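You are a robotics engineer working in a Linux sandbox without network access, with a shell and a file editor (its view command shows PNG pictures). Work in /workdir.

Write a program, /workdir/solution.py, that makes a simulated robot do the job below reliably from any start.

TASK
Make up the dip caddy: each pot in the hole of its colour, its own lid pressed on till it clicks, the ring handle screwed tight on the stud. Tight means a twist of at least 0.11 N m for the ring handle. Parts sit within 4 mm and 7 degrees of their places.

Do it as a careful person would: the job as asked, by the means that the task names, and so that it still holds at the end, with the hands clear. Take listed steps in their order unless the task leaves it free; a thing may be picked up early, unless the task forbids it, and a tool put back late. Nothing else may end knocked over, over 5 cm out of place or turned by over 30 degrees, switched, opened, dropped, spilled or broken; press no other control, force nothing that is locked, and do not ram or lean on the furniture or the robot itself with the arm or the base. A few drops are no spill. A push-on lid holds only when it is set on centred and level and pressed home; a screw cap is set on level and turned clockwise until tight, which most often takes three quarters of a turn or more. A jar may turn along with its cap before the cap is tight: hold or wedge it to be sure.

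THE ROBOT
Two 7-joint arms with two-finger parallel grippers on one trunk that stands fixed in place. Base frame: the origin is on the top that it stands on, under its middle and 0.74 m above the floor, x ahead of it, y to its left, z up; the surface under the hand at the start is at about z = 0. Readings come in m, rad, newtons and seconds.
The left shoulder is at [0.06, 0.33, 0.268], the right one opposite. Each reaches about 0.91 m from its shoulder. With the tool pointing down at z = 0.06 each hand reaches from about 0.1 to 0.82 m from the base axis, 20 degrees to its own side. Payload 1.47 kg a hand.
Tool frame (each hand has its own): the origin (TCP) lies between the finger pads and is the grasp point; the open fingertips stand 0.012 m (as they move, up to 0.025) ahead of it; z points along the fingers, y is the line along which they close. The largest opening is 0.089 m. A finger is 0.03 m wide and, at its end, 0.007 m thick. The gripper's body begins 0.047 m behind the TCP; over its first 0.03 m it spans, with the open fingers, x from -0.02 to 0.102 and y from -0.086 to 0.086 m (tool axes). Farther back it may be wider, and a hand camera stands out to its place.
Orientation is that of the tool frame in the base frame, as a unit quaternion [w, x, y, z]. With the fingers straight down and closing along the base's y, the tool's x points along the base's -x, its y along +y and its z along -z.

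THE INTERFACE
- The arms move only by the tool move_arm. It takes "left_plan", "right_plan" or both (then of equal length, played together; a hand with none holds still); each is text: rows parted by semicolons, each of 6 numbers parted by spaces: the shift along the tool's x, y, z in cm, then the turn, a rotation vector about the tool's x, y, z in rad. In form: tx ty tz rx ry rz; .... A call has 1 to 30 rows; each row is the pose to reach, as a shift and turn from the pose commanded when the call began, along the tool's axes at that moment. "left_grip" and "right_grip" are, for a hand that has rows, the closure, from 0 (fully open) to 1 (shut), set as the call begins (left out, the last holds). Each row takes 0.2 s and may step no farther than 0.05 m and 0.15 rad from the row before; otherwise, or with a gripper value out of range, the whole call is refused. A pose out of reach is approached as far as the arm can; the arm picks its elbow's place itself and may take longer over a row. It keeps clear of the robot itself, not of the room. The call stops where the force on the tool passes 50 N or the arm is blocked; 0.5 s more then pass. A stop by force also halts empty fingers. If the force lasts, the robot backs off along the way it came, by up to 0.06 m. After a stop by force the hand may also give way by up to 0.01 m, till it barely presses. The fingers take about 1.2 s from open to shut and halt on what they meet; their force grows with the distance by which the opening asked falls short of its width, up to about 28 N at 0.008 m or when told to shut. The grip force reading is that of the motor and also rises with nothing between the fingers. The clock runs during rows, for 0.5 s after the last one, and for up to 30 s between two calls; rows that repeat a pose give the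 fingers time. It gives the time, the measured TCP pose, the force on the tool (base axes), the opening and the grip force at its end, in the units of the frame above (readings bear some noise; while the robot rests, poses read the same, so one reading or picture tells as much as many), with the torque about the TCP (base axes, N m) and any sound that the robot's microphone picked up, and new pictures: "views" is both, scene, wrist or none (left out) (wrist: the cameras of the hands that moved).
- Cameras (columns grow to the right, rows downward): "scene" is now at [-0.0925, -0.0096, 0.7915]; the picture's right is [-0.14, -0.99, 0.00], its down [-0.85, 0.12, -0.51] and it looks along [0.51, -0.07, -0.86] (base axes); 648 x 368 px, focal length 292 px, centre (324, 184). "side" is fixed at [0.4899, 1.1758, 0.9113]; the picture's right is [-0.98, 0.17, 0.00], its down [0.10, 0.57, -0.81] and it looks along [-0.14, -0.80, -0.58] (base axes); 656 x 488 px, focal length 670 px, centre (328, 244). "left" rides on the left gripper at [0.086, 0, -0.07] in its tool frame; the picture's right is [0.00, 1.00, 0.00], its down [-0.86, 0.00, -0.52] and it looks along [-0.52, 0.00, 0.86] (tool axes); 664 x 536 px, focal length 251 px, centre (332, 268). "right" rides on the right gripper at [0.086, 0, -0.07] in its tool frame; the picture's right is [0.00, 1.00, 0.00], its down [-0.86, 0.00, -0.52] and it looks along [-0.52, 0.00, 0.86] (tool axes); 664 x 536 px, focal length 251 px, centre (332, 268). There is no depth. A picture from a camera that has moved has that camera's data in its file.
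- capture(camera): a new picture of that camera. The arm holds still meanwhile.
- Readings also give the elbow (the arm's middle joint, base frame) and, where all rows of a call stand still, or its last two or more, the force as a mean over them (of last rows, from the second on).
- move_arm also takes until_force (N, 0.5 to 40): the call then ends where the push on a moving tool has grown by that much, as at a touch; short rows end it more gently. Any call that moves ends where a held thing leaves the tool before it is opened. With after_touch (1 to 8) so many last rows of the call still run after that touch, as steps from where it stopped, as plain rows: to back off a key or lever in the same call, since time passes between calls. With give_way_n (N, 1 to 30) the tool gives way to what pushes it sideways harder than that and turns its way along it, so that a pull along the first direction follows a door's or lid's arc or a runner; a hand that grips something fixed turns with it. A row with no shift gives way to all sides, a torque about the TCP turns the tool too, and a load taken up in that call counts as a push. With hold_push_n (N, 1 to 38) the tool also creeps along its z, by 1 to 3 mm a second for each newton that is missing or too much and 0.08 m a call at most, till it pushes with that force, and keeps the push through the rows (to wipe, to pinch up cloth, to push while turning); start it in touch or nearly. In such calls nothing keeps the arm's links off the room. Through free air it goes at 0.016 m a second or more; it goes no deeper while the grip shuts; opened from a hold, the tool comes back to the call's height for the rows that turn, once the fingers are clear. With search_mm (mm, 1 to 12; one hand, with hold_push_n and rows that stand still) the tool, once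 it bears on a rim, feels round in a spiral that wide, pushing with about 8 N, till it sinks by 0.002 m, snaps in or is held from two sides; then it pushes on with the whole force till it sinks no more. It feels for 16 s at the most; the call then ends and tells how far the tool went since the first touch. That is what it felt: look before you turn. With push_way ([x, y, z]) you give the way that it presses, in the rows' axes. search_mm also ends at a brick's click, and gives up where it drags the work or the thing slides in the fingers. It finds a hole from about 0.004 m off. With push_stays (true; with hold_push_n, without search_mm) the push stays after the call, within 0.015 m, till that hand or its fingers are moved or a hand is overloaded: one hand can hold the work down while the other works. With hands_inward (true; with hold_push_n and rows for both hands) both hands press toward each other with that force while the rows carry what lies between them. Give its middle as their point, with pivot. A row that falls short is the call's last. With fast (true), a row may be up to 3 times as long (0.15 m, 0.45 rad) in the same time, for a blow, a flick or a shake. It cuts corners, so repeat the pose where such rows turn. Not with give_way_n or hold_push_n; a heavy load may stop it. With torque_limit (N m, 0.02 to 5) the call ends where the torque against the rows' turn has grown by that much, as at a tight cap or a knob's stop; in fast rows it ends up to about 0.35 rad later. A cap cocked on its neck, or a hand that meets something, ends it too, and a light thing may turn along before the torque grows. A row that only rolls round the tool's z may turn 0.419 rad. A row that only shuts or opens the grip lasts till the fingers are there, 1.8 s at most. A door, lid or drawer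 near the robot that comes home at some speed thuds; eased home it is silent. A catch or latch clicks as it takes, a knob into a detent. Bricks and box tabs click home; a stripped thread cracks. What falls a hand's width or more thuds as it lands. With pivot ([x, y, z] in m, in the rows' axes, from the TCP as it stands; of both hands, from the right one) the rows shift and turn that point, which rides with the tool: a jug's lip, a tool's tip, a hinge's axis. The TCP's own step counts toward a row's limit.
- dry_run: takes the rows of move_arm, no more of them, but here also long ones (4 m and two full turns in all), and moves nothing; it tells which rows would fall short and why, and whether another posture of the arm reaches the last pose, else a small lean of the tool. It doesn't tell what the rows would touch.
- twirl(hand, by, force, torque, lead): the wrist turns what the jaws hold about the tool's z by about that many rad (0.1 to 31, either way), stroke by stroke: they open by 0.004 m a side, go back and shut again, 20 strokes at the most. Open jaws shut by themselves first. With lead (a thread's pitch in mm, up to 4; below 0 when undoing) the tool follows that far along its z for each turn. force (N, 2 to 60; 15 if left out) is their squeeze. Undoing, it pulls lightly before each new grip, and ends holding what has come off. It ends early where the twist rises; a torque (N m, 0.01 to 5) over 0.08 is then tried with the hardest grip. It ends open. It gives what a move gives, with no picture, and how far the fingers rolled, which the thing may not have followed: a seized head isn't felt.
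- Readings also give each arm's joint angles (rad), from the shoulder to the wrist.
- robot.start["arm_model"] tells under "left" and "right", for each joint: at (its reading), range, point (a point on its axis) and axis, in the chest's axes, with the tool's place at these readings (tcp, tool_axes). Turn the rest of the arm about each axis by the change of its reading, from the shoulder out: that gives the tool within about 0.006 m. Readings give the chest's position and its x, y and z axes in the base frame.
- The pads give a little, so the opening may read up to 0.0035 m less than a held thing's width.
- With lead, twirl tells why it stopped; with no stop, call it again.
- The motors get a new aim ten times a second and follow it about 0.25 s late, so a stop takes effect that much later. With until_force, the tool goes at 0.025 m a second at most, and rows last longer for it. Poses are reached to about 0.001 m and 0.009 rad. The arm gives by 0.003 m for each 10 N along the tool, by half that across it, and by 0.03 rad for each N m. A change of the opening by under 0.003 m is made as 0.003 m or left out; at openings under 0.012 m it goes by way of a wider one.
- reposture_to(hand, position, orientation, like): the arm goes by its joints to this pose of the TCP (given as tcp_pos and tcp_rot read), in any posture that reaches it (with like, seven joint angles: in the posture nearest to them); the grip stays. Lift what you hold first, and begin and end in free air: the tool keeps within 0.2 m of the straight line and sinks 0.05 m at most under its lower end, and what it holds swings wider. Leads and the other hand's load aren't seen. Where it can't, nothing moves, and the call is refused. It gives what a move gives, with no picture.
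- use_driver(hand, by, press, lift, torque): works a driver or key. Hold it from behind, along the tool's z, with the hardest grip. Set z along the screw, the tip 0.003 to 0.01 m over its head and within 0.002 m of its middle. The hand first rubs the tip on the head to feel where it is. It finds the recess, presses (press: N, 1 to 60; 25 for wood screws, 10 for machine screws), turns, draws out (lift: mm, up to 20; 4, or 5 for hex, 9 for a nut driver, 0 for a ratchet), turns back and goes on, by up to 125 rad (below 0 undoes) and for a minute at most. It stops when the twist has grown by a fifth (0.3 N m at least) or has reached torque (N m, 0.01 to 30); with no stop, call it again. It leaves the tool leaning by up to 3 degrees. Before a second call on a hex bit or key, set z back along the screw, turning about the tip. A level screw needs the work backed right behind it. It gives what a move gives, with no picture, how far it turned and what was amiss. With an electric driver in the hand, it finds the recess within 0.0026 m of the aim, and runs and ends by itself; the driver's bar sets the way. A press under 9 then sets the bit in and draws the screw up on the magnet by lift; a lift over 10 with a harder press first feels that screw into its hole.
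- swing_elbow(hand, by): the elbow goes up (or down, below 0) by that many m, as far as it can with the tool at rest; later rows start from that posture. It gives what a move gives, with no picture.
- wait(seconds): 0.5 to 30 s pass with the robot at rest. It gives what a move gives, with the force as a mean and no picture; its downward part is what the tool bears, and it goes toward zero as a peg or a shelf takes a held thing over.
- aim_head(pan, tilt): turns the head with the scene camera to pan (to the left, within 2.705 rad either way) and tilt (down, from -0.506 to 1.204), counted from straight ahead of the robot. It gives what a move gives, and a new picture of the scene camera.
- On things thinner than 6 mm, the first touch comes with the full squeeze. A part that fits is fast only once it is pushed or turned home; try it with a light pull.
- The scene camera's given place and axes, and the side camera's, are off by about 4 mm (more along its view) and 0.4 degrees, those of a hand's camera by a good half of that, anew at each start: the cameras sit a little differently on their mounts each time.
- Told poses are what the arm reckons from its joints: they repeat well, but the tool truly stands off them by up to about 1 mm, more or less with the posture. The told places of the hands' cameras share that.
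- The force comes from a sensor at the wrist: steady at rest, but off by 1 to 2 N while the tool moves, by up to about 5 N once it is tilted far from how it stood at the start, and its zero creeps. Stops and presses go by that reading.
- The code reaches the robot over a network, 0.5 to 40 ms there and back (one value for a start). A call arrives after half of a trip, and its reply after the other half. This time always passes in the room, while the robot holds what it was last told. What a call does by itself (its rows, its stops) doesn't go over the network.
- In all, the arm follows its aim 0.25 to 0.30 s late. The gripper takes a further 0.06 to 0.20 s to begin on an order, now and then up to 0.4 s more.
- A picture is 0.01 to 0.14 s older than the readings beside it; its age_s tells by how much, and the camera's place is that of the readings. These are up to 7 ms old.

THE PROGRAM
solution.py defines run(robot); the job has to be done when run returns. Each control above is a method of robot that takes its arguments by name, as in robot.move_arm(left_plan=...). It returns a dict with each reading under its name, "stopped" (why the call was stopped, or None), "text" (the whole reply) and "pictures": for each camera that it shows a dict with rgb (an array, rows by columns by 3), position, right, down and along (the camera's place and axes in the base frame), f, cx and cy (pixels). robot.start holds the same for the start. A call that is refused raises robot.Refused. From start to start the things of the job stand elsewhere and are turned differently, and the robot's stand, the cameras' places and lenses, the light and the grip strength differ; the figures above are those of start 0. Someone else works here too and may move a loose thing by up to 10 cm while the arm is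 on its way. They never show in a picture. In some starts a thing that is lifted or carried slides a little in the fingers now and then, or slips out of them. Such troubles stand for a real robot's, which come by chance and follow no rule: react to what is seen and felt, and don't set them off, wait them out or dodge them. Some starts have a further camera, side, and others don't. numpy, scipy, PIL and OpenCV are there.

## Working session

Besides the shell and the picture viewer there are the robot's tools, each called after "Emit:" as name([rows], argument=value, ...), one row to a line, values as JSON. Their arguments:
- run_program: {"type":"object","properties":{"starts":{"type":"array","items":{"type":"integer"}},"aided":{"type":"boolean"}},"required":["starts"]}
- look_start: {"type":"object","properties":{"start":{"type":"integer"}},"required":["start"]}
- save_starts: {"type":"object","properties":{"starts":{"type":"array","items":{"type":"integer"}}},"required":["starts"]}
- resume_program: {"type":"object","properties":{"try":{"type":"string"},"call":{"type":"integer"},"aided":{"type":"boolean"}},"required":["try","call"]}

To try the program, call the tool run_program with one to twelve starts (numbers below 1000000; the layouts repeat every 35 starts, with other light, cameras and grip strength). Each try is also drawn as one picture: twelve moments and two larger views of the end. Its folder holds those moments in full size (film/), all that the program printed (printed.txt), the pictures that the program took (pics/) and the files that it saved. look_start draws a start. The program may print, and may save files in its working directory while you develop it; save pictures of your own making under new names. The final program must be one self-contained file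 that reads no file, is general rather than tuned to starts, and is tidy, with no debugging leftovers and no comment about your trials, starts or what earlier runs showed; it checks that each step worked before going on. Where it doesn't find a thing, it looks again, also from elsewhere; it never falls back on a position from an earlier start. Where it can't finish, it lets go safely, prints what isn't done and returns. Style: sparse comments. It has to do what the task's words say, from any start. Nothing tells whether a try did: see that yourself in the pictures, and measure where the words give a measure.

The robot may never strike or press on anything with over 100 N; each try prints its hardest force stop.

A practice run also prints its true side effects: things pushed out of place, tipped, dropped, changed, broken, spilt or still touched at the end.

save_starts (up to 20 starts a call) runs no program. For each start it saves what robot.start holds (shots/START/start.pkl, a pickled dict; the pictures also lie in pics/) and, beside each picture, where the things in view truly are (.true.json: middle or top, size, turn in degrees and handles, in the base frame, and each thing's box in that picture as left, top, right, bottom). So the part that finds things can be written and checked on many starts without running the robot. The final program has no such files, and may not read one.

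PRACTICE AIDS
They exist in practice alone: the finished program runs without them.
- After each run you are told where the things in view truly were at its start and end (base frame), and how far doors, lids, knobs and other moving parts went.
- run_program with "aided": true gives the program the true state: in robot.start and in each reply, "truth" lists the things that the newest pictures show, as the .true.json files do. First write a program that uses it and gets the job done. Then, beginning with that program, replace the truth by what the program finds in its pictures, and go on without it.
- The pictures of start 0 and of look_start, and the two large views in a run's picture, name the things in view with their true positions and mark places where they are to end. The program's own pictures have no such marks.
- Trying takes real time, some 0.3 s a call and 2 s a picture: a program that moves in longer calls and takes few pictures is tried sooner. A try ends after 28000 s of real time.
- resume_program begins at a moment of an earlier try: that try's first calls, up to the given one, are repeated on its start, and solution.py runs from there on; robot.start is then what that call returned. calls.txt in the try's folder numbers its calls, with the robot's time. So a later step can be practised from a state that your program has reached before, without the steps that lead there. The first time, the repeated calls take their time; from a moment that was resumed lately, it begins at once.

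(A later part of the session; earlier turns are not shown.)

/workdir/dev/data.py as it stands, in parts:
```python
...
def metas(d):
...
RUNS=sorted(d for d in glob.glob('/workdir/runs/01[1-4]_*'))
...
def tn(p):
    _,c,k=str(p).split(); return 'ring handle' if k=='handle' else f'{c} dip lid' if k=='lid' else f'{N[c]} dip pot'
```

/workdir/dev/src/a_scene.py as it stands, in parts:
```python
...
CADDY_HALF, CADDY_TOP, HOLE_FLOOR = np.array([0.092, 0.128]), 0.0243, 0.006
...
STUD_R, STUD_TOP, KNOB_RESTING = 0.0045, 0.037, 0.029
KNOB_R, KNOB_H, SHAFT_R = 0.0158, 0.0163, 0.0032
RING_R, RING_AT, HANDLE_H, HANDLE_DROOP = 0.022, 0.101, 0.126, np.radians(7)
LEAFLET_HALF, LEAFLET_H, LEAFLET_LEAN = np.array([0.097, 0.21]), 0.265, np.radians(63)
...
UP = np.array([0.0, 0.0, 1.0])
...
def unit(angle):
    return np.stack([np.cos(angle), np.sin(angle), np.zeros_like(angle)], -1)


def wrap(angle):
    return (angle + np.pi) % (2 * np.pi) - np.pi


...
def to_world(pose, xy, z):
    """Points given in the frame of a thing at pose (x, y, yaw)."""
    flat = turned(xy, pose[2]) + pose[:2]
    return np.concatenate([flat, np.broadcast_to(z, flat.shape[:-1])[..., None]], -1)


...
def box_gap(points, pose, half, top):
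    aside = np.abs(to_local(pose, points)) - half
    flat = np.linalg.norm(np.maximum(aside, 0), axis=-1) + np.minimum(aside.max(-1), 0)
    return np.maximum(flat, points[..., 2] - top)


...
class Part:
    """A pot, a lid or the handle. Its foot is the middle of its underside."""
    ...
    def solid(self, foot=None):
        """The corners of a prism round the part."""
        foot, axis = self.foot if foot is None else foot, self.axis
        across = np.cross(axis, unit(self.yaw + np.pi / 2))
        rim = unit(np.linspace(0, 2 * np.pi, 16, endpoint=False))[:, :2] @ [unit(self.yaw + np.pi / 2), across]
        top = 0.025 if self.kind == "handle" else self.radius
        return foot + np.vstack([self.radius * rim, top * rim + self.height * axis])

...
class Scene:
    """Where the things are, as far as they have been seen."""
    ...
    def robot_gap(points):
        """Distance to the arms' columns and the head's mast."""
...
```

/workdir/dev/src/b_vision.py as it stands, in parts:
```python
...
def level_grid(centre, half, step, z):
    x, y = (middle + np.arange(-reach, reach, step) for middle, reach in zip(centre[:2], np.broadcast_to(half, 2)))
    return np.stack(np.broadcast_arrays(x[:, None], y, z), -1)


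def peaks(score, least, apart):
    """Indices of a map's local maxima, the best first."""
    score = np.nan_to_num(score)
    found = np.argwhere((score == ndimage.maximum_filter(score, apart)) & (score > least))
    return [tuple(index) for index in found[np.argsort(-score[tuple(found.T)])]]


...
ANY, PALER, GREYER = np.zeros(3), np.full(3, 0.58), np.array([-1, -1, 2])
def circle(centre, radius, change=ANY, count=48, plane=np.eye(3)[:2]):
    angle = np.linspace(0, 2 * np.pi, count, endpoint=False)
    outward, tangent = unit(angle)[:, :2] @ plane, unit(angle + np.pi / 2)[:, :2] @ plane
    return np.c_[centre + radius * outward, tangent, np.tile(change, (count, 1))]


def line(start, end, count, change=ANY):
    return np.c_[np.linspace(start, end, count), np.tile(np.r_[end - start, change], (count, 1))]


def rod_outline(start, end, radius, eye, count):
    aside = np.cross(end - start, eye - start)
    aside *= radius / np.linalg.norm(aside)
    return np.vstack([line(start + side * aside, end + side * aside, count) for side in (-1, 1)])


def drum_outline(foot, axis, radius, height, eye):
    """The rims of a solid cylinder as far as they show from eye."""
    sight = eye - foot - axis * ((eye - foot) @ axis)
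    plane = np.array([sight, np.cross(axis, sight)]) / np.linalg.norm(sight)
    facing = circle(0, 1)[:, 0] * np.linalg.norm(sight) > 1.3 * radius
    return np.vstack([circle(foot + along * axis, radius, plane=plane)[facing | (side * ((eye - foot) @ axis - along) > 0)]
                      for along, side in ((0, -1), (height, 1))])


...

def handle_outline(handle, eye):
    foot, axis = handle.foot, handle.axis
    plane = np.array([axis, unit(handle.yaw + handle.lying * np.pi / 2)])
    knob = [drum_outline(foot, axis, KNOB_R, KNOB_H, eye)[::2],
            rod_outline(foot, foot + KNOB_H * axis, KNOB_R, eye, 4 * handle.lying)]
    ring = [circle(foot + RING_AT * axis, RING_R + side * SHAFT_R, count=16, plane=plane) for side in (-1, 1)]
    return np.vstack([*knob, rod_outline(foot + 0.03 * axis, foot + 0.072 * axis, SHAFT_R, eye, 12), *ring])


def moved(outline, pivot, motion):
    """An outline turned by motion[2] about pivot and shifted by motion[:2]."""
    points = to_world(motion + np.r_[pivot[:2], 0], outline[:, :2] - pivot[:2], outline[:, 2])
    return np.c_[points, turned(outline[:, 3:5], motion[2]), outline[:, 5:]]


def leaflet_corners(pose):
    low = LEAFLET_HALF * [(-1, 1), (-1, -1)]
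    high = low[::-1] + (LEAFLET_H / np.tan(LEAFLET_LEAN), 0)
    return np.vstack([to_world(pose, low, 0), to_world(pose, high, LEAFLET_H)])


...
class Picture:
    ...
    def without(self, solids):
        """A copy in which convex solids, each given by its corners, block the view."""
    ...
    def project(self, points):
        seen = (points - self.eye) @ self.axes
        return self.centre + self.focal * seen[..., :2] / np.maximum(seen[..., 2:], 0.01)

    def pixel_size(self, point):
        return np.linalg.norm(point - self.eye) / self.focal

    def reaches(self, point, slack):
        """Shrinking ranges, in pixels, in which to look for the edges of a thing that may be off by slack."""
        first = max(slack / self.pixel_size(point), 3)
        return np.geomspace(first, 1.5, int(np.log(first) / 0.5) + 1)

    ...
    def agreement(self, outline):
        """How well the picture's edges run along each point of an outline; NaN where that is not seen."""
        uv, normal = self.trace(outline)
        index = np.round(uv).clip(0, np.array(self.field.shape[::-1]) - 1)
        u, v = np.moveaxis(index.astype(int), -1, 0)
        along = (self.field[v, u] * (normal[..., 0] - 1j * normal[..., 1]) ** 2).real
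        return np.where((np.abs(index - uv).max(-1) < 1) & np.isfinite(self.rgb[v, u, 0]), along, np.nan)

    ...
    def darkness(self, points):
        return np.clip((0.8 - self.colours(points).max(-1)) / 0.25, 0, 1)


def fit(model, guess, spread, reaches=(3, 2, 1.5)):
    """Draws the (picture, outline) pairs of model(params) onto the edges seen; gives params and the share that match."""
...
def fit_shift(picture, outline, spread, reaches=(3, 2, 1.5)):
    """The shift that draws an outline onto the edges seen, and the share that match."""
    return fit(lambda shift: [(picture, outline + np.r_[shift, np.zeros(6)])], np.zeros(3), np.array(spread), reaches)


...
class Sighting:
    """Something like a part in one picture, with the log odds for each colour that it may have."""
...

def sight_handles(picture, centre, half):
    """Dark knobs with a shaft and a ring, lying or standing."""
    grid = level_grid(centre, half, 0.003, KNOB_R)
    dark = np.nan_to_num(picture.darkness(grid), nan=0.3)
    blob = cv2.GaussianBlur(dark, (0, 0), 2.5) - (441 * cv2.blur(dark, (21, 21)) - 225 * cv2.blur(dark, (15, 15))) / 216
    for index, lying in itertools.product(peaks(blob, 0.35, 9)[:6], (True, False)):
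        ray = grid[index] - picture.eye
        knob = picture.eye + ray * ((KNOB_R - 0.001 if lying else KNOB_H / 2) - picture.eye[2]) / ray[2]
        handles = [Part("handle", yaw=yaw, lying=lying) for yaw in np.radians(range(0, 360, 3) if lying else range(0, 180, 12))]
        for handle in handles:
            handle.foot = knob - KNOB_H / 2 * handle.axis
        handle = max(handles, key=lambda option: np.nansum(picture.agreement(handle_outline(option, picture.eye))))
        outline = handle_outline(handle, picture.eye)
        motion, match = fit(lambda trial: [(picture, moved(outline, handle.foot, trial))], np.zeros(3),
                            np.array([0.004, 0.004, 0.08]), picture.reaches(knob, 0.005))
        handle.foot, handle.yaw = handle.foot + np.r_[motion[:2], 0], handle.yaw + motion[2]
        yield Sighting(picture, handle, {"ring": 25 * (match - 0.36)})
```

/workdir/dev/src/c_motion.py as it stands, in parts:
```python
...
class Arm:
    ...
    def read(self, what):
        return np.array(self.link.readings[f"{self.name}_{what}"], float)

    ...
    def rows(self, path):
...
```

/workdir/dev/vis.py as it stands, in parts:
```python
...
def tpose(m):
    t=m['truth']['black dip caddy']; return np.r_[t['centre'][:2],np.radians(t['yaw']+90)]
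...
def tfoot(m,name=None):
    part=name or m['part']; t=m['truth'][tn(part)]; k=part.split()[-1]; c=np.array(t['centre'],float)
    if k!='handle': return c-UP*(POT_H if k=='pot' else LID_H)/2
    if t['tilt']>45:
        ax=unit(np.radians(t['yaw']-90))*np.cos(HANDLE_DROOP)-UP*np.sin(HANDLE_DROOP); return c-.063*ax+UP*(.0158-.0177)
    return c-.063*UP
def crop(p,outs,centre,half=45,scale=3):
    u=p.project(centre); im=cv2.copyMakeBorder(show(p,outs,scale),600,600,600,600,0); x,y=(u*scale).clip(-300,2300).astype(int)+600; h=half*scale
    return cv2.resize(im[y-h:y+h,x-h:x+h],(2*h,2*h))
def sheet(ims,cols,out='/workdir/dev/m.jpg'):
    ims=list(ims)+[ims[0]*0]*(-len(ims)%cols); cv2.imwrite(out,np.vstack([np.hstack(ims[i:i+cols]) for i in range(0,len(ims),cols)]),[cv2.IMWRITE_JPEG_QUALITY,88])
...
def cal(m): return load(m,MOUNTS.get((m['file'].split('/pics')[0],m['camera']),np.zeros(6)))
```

```bash
cd /workdir && cat > /tmp/e.py <<'E'
exec(open('/workdir/dev/vis.py').read())
ims=[]
for d in RUNS[15:21]:
    for m in [m for m in metas(d) if m['tag']=='grab' and m['part'].endswith('handle')][-2:]:
        p=cal(m); f=tfoot(m); g=max(sight_handles(p,p.eye,.3),key=lambda g:g.odds['ring']); c=g.part.foot+.05*g.part.axis
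        print(((g.part.foot-f)*1e3).round(1),round(g.odds['ring'],1),end='; ')
        ims.append(cv2.resize(crop(p,[handle_outline(g.part,p.eye)],c,half=int(min(120,.075/p.pixel_size(c))),scale=2),(330,330)))
sheet(ims,4)
E
python3 /tmp/e.py
```

```text
[-1.  -0.7  0. ] 0.6; [ 0.6  1.6 -0. ] 1.9; [0.9 1.2 0. ] 2.6; [-0.8  0.7 -0. ] 0.9; [ 3.3 -1.   0. ] -0.1; [ 0.7  0.4 -0. ] 1.5; [-0.8 -0.7  0. ] 0.3; [ 1.5  0.2 -0. ] 3.1; [ 2.8 -1.9  0. ] 1.2; [ 0.9  1.6 -0. ] 2.8; [-0.3  0.1  0. ] 1.6; [ 1.1  0.5 -0. ] 2.1; 
```

View /workdir/dev/m.jpg

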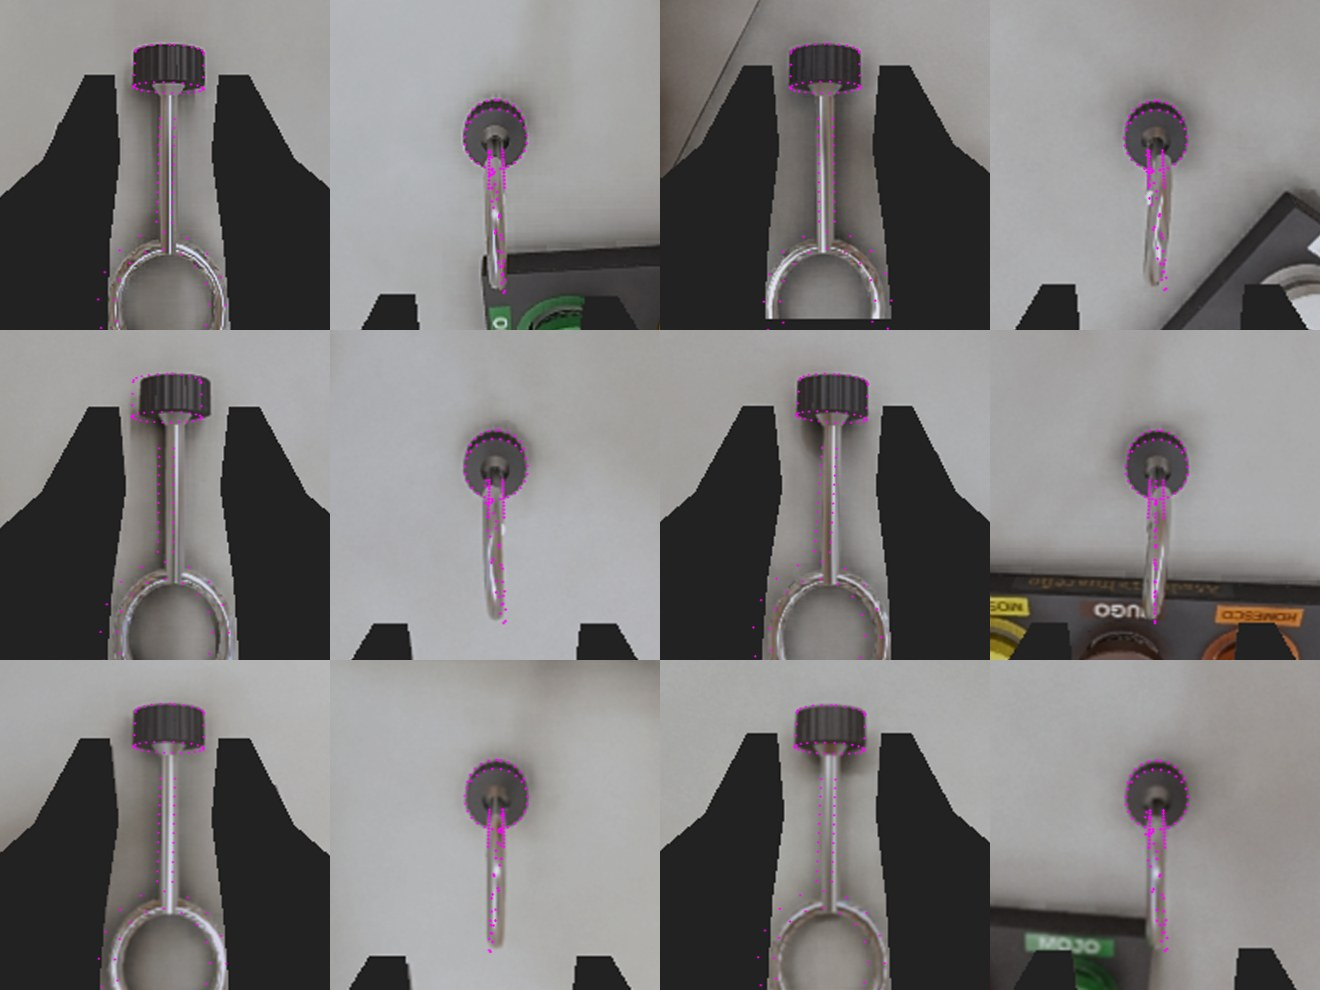

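```bash
cd /workdir && python3 - <<'E'
s=open('dev/src/b_vision.py').read()
a=s.index('def rod_outline'); b=s.index('def drum_outline')
s=s[:a]+'''def tube_outline(spine, radius, eye):
    aside = np.cross(spine[:, 3:6], eye - spine[:, :3])
    aside = np.pad(radius * aside / np.linalg.norm(aside, axis=1, keepdims=True), ((0, 0), (0, 6)))
    return np.vstack([spine + aside, spine - aside])


def silhouette(corners, picture, change, count=32):
    """The outline of a convex solid."""
    hull = corners[cv2.convexHull(picture.project(corners).astype(np.float32), clockwise=True, returnPoints=False).ravel()]
    sides = np.roll(hull, -1, 0) - hull
    ends = np.r_[0, np.linalg.norm(sides, axis=1).cumsum()]
    share, side = np.modf(np.interp(np.arange(count) / count * ends[-1], ends, np.arange(len(ends))))
    side = side.astype(int)
    return np.c_[hull[side] + share[:, None] * sides[side], sides[side], np.tile(change, (count, 1))]


'''+s[b:]
a=s.index('def handle_outline'); b=s.index('def moved')
s=s[:a]+'''def knob_outline(handle, foot, picture):
    plane = np.array([unit(handle.yaw + np.pi / 2), np.cross(handle.axis, unit(handle.yaw + np.pi / 2))])
    rims = [circle(foot + along * handle.axis, KNOB_R, plane=plane)[:, :3] for along in (0, KNOB_H)]
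    return silhouette(np.vstack(rims), picture, PALER)


def stem_outline(handle, eye):
    foot, axis = handle.foot, handle.axis
    ring = circle(foot + RING_AT * axis, RING_R, count=18, plane=np.array([axis, unit(handle.yaw + handle.lying * np.pi / 2)]))
    return np.vstack([tube_outline(line(foot + 0.03 * axis, foot + 0.072 * axis, 10), SHAFT_R, eye),
                      tube_outline(ring, WIRE_R, eye)])


'''+s[b:]
a=s.index('def sight_handles')
s=s[:a]+'''def sight_handles(picture, centre, half):
    """Dark knobs with a shaft and a ring, lying or standing."""
    grid = level_grid(centre, half, 0.003, KNOB_R)
    dark = np.nan_to_num(picture.darkness(grid), nan=0.3)
    blob = cv2.GaussianBlur(dark, (0, 0), 2) - (625 * cv2.blur(dark, (25, 25)) - 289 * cv2.blur(dark, (17, 17))) / 336
    for index, lying in itertools.product(peaks(blob, 0.35, 9)[:8], (True, False)):
        ray = grid[index] - picture.eye
        knob = picture.eye + ray * ((KNOB_R - 0.001 if lying else KNOB_H / 2) - picture.eye[2]) / ray[2]
        handles = [Part("handle", yaw=yaw, lying=lying) for yaw in np.radians(range(0, 360, 3) if lying else range(0, 180, 9))]
        for handle in handles:
            handle.foot = knob - KNOB_H / 2 * handle.axis
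        stems = np.array([stem_outline(handle, picture.eye) for handle in handles])
        best = np.nansum(picture.agreement(stems), -1).argmax()
        handle = handles[best]
        outline = np.vstack([knob_outline(handle, handle.foot, picture), stems[best]])
        shift, knob_match = fit_shift(picture, outline[:32], (0.005, 0.005, 1e-6), picture.reaches(knob, 0.006))
        motion, match = fit(lambda trial: [(picture, moved(outline, knob, trial + np.r_[shift[:2], 0]))], np.zeros(3),
                            np.array([0.0003, 0.0003, 0.1]), picture.reaches(knob, 0.003))
        handle.foot = to_world(motion + np.r_[(knob + shift)[:2], 0], (handle.foot - knob)[:2], handle.foot[2])
        handle.yaw += motion[2]
        yield Sighting(picture, handle, {"ring": (knob_match, match, blob[index])})
'''
open('dev/src/b_vision.py','w').write(s)
s=open('dev/src/a_scene.py').read()
s=s.replace("RING_R, RING_AT, HANDLE_H, HANDLE_DROOP = 0.022, 0.101,","RING_R, WIRE_R, RING_AT, HANDLE_H, HANDLE_DROOP = 0.0215, 0.0027, 0.101,").replace("0.0158, 0.0163, 0.0032","0.0158, 0.0163, 0.003")
open('dev/src/a_scene.py','w').write(s)
s=open('/tmp/e.py').read()
s=s.replace("key=lambda g:g.odds['ring']","key=lambda g:sum(g.odds['ring'][:2])").replace("round(g.odds['ring'],1)","np.round(g.odds['ring'],2)").replace("[handle_outline(g.part,p.eye)]","[knob_outline(g.part,g.part.foot,p),stem_outline(g.part,p.eye)]")
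open('/tmp/e.py','w').write(s)
E
python3 /tmp/e.py
```

```text
[-0.6 -1.2  0. ] [0.6  0.43 0.82]; [ 0.3  1.4 -0. ] [0.84 0.46 0.9 ]; [1.1 0.8 0. ] [0.59 0.37 0.69]; [-0.8  0.5 -0. ] [0.85 0.45 0.95]; [-0.3 -0.9  0. ] [0.53 0.38 0.8 ]; [-0.2  0.4 -0. ] [0.81 0.55 0.91]; [-0.6 -0.7  0. ] [0.56 0.37 0.84]; [ 1.3  0.2 -0. ] [0.87 0.51 0.92]; [ 3.  -2.2  0. ] [0.53 0.4  0.8 ]; [ 1.2  1.3 -0. ] [0.86 0.49 0.92]; [-0.2  0.   0. ] [0.6  0.45 0.83]; [ 1.3  0.1 -0. ] [0.86 0.47 0.94]; 
```

View /workdir/dev/m.jpg

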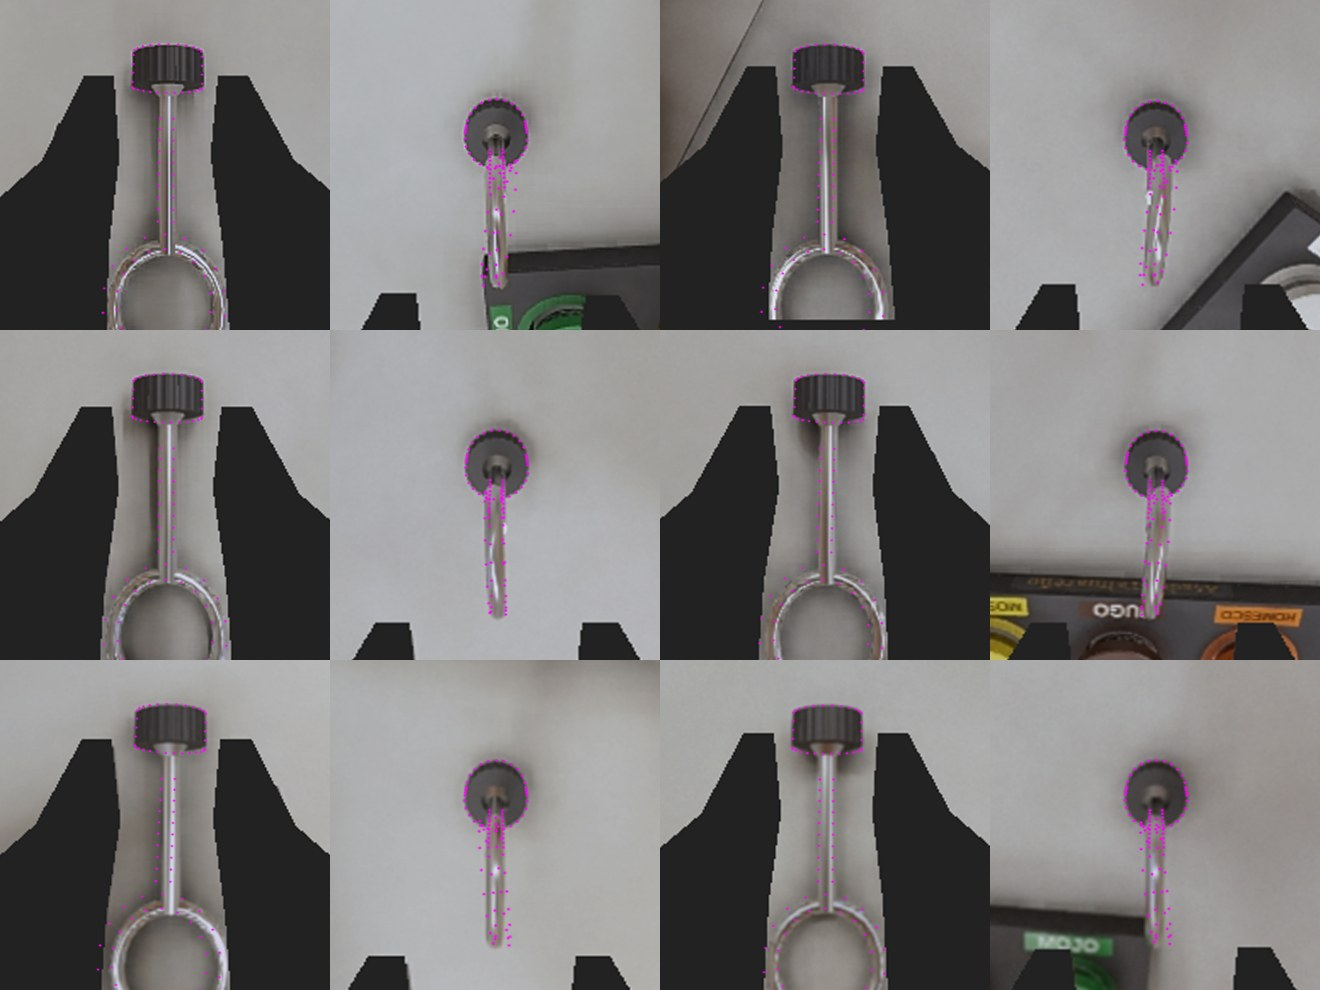

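```bash
cd /workdir && cat > /tmp/c.py <<'E'
exec(open('/workdir/dev/vis.py').read())
import collections
out=collections.defaultdict(list); rows=[]
for d in RUNS[5:]:
    M=metas(d); S=[m for m in M if m['tag']=='survey'][:9]
    t=S[-1]['truth']['leaflet']; lf=np.r_[t['centre'][:2],np.radians(t['yaw']+90)]; cad=tpose(S[-1])
    G=[m for m in M if m['tag']=='grab' and m['part'].endswith('handle')][:3]
    for m in S+G:
        T=dict(m,truth=S[-1]['truth']) if m['tag']=='survey' else m; f=tfoot(T,'the ring handle'); t=T['truth']['ring handle']; ly=t['tilt']>45
        p=cal(m).without([leaflet_corners(lf)])
        for g in sight_handles(p,*((TABLE_MIDDLE,TABLE_HALF) if m['tag']=='survey' else (p.eye,.3))):
            if box_gap(g.part.foot-UP,cad,CADDY_HALF,0)<.01 or Scene.robot_gap(g.part.foot)<0: continue
            e=(g.part.foot-f)*1000; dy=np.degrees(wrap(g.part.yaw-np.radians(t['yaw']-90)) if ly else wrap(2*(g.part.yaw-np.radians(t['yaw'])))/2)
            ok=np.linalg.norm(e)<20 and g.part.lying==ly and (abs(dy)<10 or not ly)
            k=m['tag'],g.part.lying,'true' if ok else 'near' if np.linalg.norm(e)<30 else 'false'
            out[k].append([*g.odds['ring'],np.linalg.norm(e[:2]),abs(dy)]); rows.append((ok,g.part.lying,*g.odds['ring'],m['file'][14:],g.part.foot.round(2)))
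for k in sorted(out): v=np.array(out[k]); print(k,len(v),*[np.percentile(v[:,i],[0,10,50,90,100]).round(2 if i<3 else 1) for i in range(5 if k[2]=='true' else 3)])
from scipy.optimize import minimize
X=np.array([[1,*r[1:5]] for r in rows]); Y=np.array([r[0] for r in rows])
w=minimize(lambda w:np.logaddexp(0,-(2*Y-1)*(X@w)).sum()+.003*w@w,np.zeros(X.shape[1])).x; s=X@w
print(w.round(1),np.percentile(s[Y],[1,5,20,50,90]).round(1))
for i in np.argsort(-np.where(Y,-99,s))[:8]: print(s[i].round(1),X[i,1:].round(2),*rows[i][5:])
E
time python3 /tmp/c.py
```

```text
('grab', False, 'false') 86 [0.   0.03 0.07 0.17 0.3 ] [0.   0.04 0.08 0.14 0.28] [0.37 0.45 0.58 0.76 0.84]
('grab', False, 'near') 23 [0.11 0.16 0.21 0.27 0.5 ] [0.06 0.08 0.11 0.2  0.28] [0.69 0.78 0.81 0.97 0.98]
('grab', False, 'true') 16 [0.81 0.83 0.86 0.87 0.88] [0.44 0.45 0.48 0.54 0.59] [0.87 0.9  0.92 0.95 0.96] [0.1 0.2 1.1 1.6 1.7] [ 0.2  0.6  2.4  7.7 12.1]
('grab', True, 'false') 91 [0.   0.03 0.08 0.15 0.29] [0.06 0.08 0.14 0.2  0.28] [0.37 0.46 0.58 0.76 0.84]
('grab', True, 'near') 16 [0.33 0.35 0.37 0.39 0.4 ] [0.19 0.22 0.25 0.27 0.28] [0.87 0.9  0.92 0.95 0.96]
('grab', True, 'true') 23 [0.3  0.49 0.56 0.6  0.68] [0.27 0.35 0.4  0.44 0.49] [0.69 0.78 0.81 0.97 0.98] [0.2 0.4 1.2 2.6 4.4] [0.  0.5 1.5 3.6 4.2]
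('survey', False, 'false') 824 [0.   0.05 0.16 0.32 0.5 ] [0.   0.05 0.12 0.22 0.59] [0.35 0.44 0.65 0.8  0.98]
('survey', False, 'near') 64 [0.11 0.24 0.41 0.66 0.84] [0.06 0.11 0.19 0.28 0.46] [0.73 0.86 0.9  0.97 0.98]
('survey', True, 'false') 825 [0.   0.05 0.13 0.27 0.44] [0.   0.09 0.14 0.2  0.33] [0.35 0.44 0.65 0.8  0.98]
('survey', True, 'true') 64 [0.17 0.55 0.73 0.84 0.88] [0.26 0.37 0.5  0.57 0.71] [0.73 0.86 0.9  0.97 0.98] [ 0.1  0.5  2.   7.2 17.4] [0.  0.2 1.2 3.1 5.3]
[-24.7   6.9   9.1  30.2   5.4] [-2.9  1.6  2.7  6.1 11.1]
1.2 [0.   0.84 0.46 0.83] 014_start30/pics/035_right.png [ 0.52 -0.53 -0.  ]
-0.5 [1.   0.38 0.32 0.78] 014_start1/pics/016_left.png [0.18 0.18 0.02]
-0.5 [1.   0.39 0.28 0.96] 013_start32/pics/432_right.png [ 0.31 -0.42  0.02]
-0.9 [1.   0.3  0.32 0.86] 013_start13/pics/016_left.png [0.17 0.19 0.02]
-1.3 [0.   0.25 0.59 0.6 ] 014_start73/pics/036_right.png [-0.01 -0.86 -0.  ]
-1.3 [1.   0.37 0.27 0.95] 013_start28/pics/396_left.png [ 0.34 -0.06  0.02]
-1.3 [1.   0.39 0.27 0.92] 014_start34/pics/363_right.png [ 0.37 -0.11  0.02]
-1.4 [1.   0.44 0.26 0.84] 013_start23/pics/038_scene.png [0.23 0.95 0.02]
real	1m20.149s
user	1m18.126s
sys	0m0.437s
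```

```bash
cd /workdir && cat > /tmp/c.py <<'E'
exec(open('/workdir/dev/vis.py').read())
import collections
T=collections.defaultdict(list)
for d in RUNS:
    for m in metas(d):
        if m['held']: T[m['tag'],m['part'].split()[-1]].append(m['truth'][tn(m['part'])].get('tilt',0))
for k,v in T.items(): print(k,sorted(collections.Counter(v).items()))
E
python3 /tmp/c.py; grep -h "load shifted" runs/01[1-4]*/log.txt runs/01[1-4]*/printed.txt | head -20
```

```text
('aim', 'pot') [(0, 110), (1, 28), (4, 1), (5, 1)]
('aim', 'lid') [(0, 102), (1, 30), (3, 1), (5, 1)]
('set_on_table', 'handle') [(0, 11), (1, 14), (2, 1), (96, 4), (97, 2)]
('mount_handle', 'handle') [(0, 8), (1, 12)]
('aim', 'handle') [(0, 13), (1, 8)]
('set_on_table', 'pot') [(0, 1)]
   load shifted the orange pot [0.3 0.4 0.8] tilt 5
   load shifted the orange lid [ 0.  -0.1 -0.2] tilt 3
   load shifted the red pot [ 1.3 -0.6  1.7] tilt 4
   load shifted the ring handle [ 3.   1.4 -1.3] tilt 0
   load shifted the white pot [0.8 0.6 0.2] tilt 1
   load shifted the green pot [ 0.2  0.2 -0.9] tilt 1
   load shifted the green lid [0.3 0.9 0.6] tilt 1
   load shifted the brown lid [-0.4  0.8 -0.7] tilt 1
   load shifted the ring handle [0.2 0.  0.2] tilt 1
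   load shifted the white lid [0.2 0.5 0.1] tilt 1
   load shifted the brown lid [0.1 1.  0. ] tilt 1
   load shifted the ring handle [ 1.7  0.3 -1.6] tilt 1
   load shifted the brown pot [0.2 0.5 0. ] tilt 1
   load shifted the brown lid [ 1.6 -0.8  1.8] tilt 5
   load shifted the yellow lid [ 0.  -0.1 -0.4] tilt 1
   load shifted the ring handle [-1.4 -0.2 -1.8] tilt 1
   load shifted the ring handle [ 0.1 -0.9 -0.1] tilt 1
   load shifted the ring handle [0.2 0.2 0.6] tilt 1
   load shifted the ring handle [-0.  -0.5  0. ] tilt 1
   load shifted the white pot [-0.6 -1.1 -0.1] tilt 1
```

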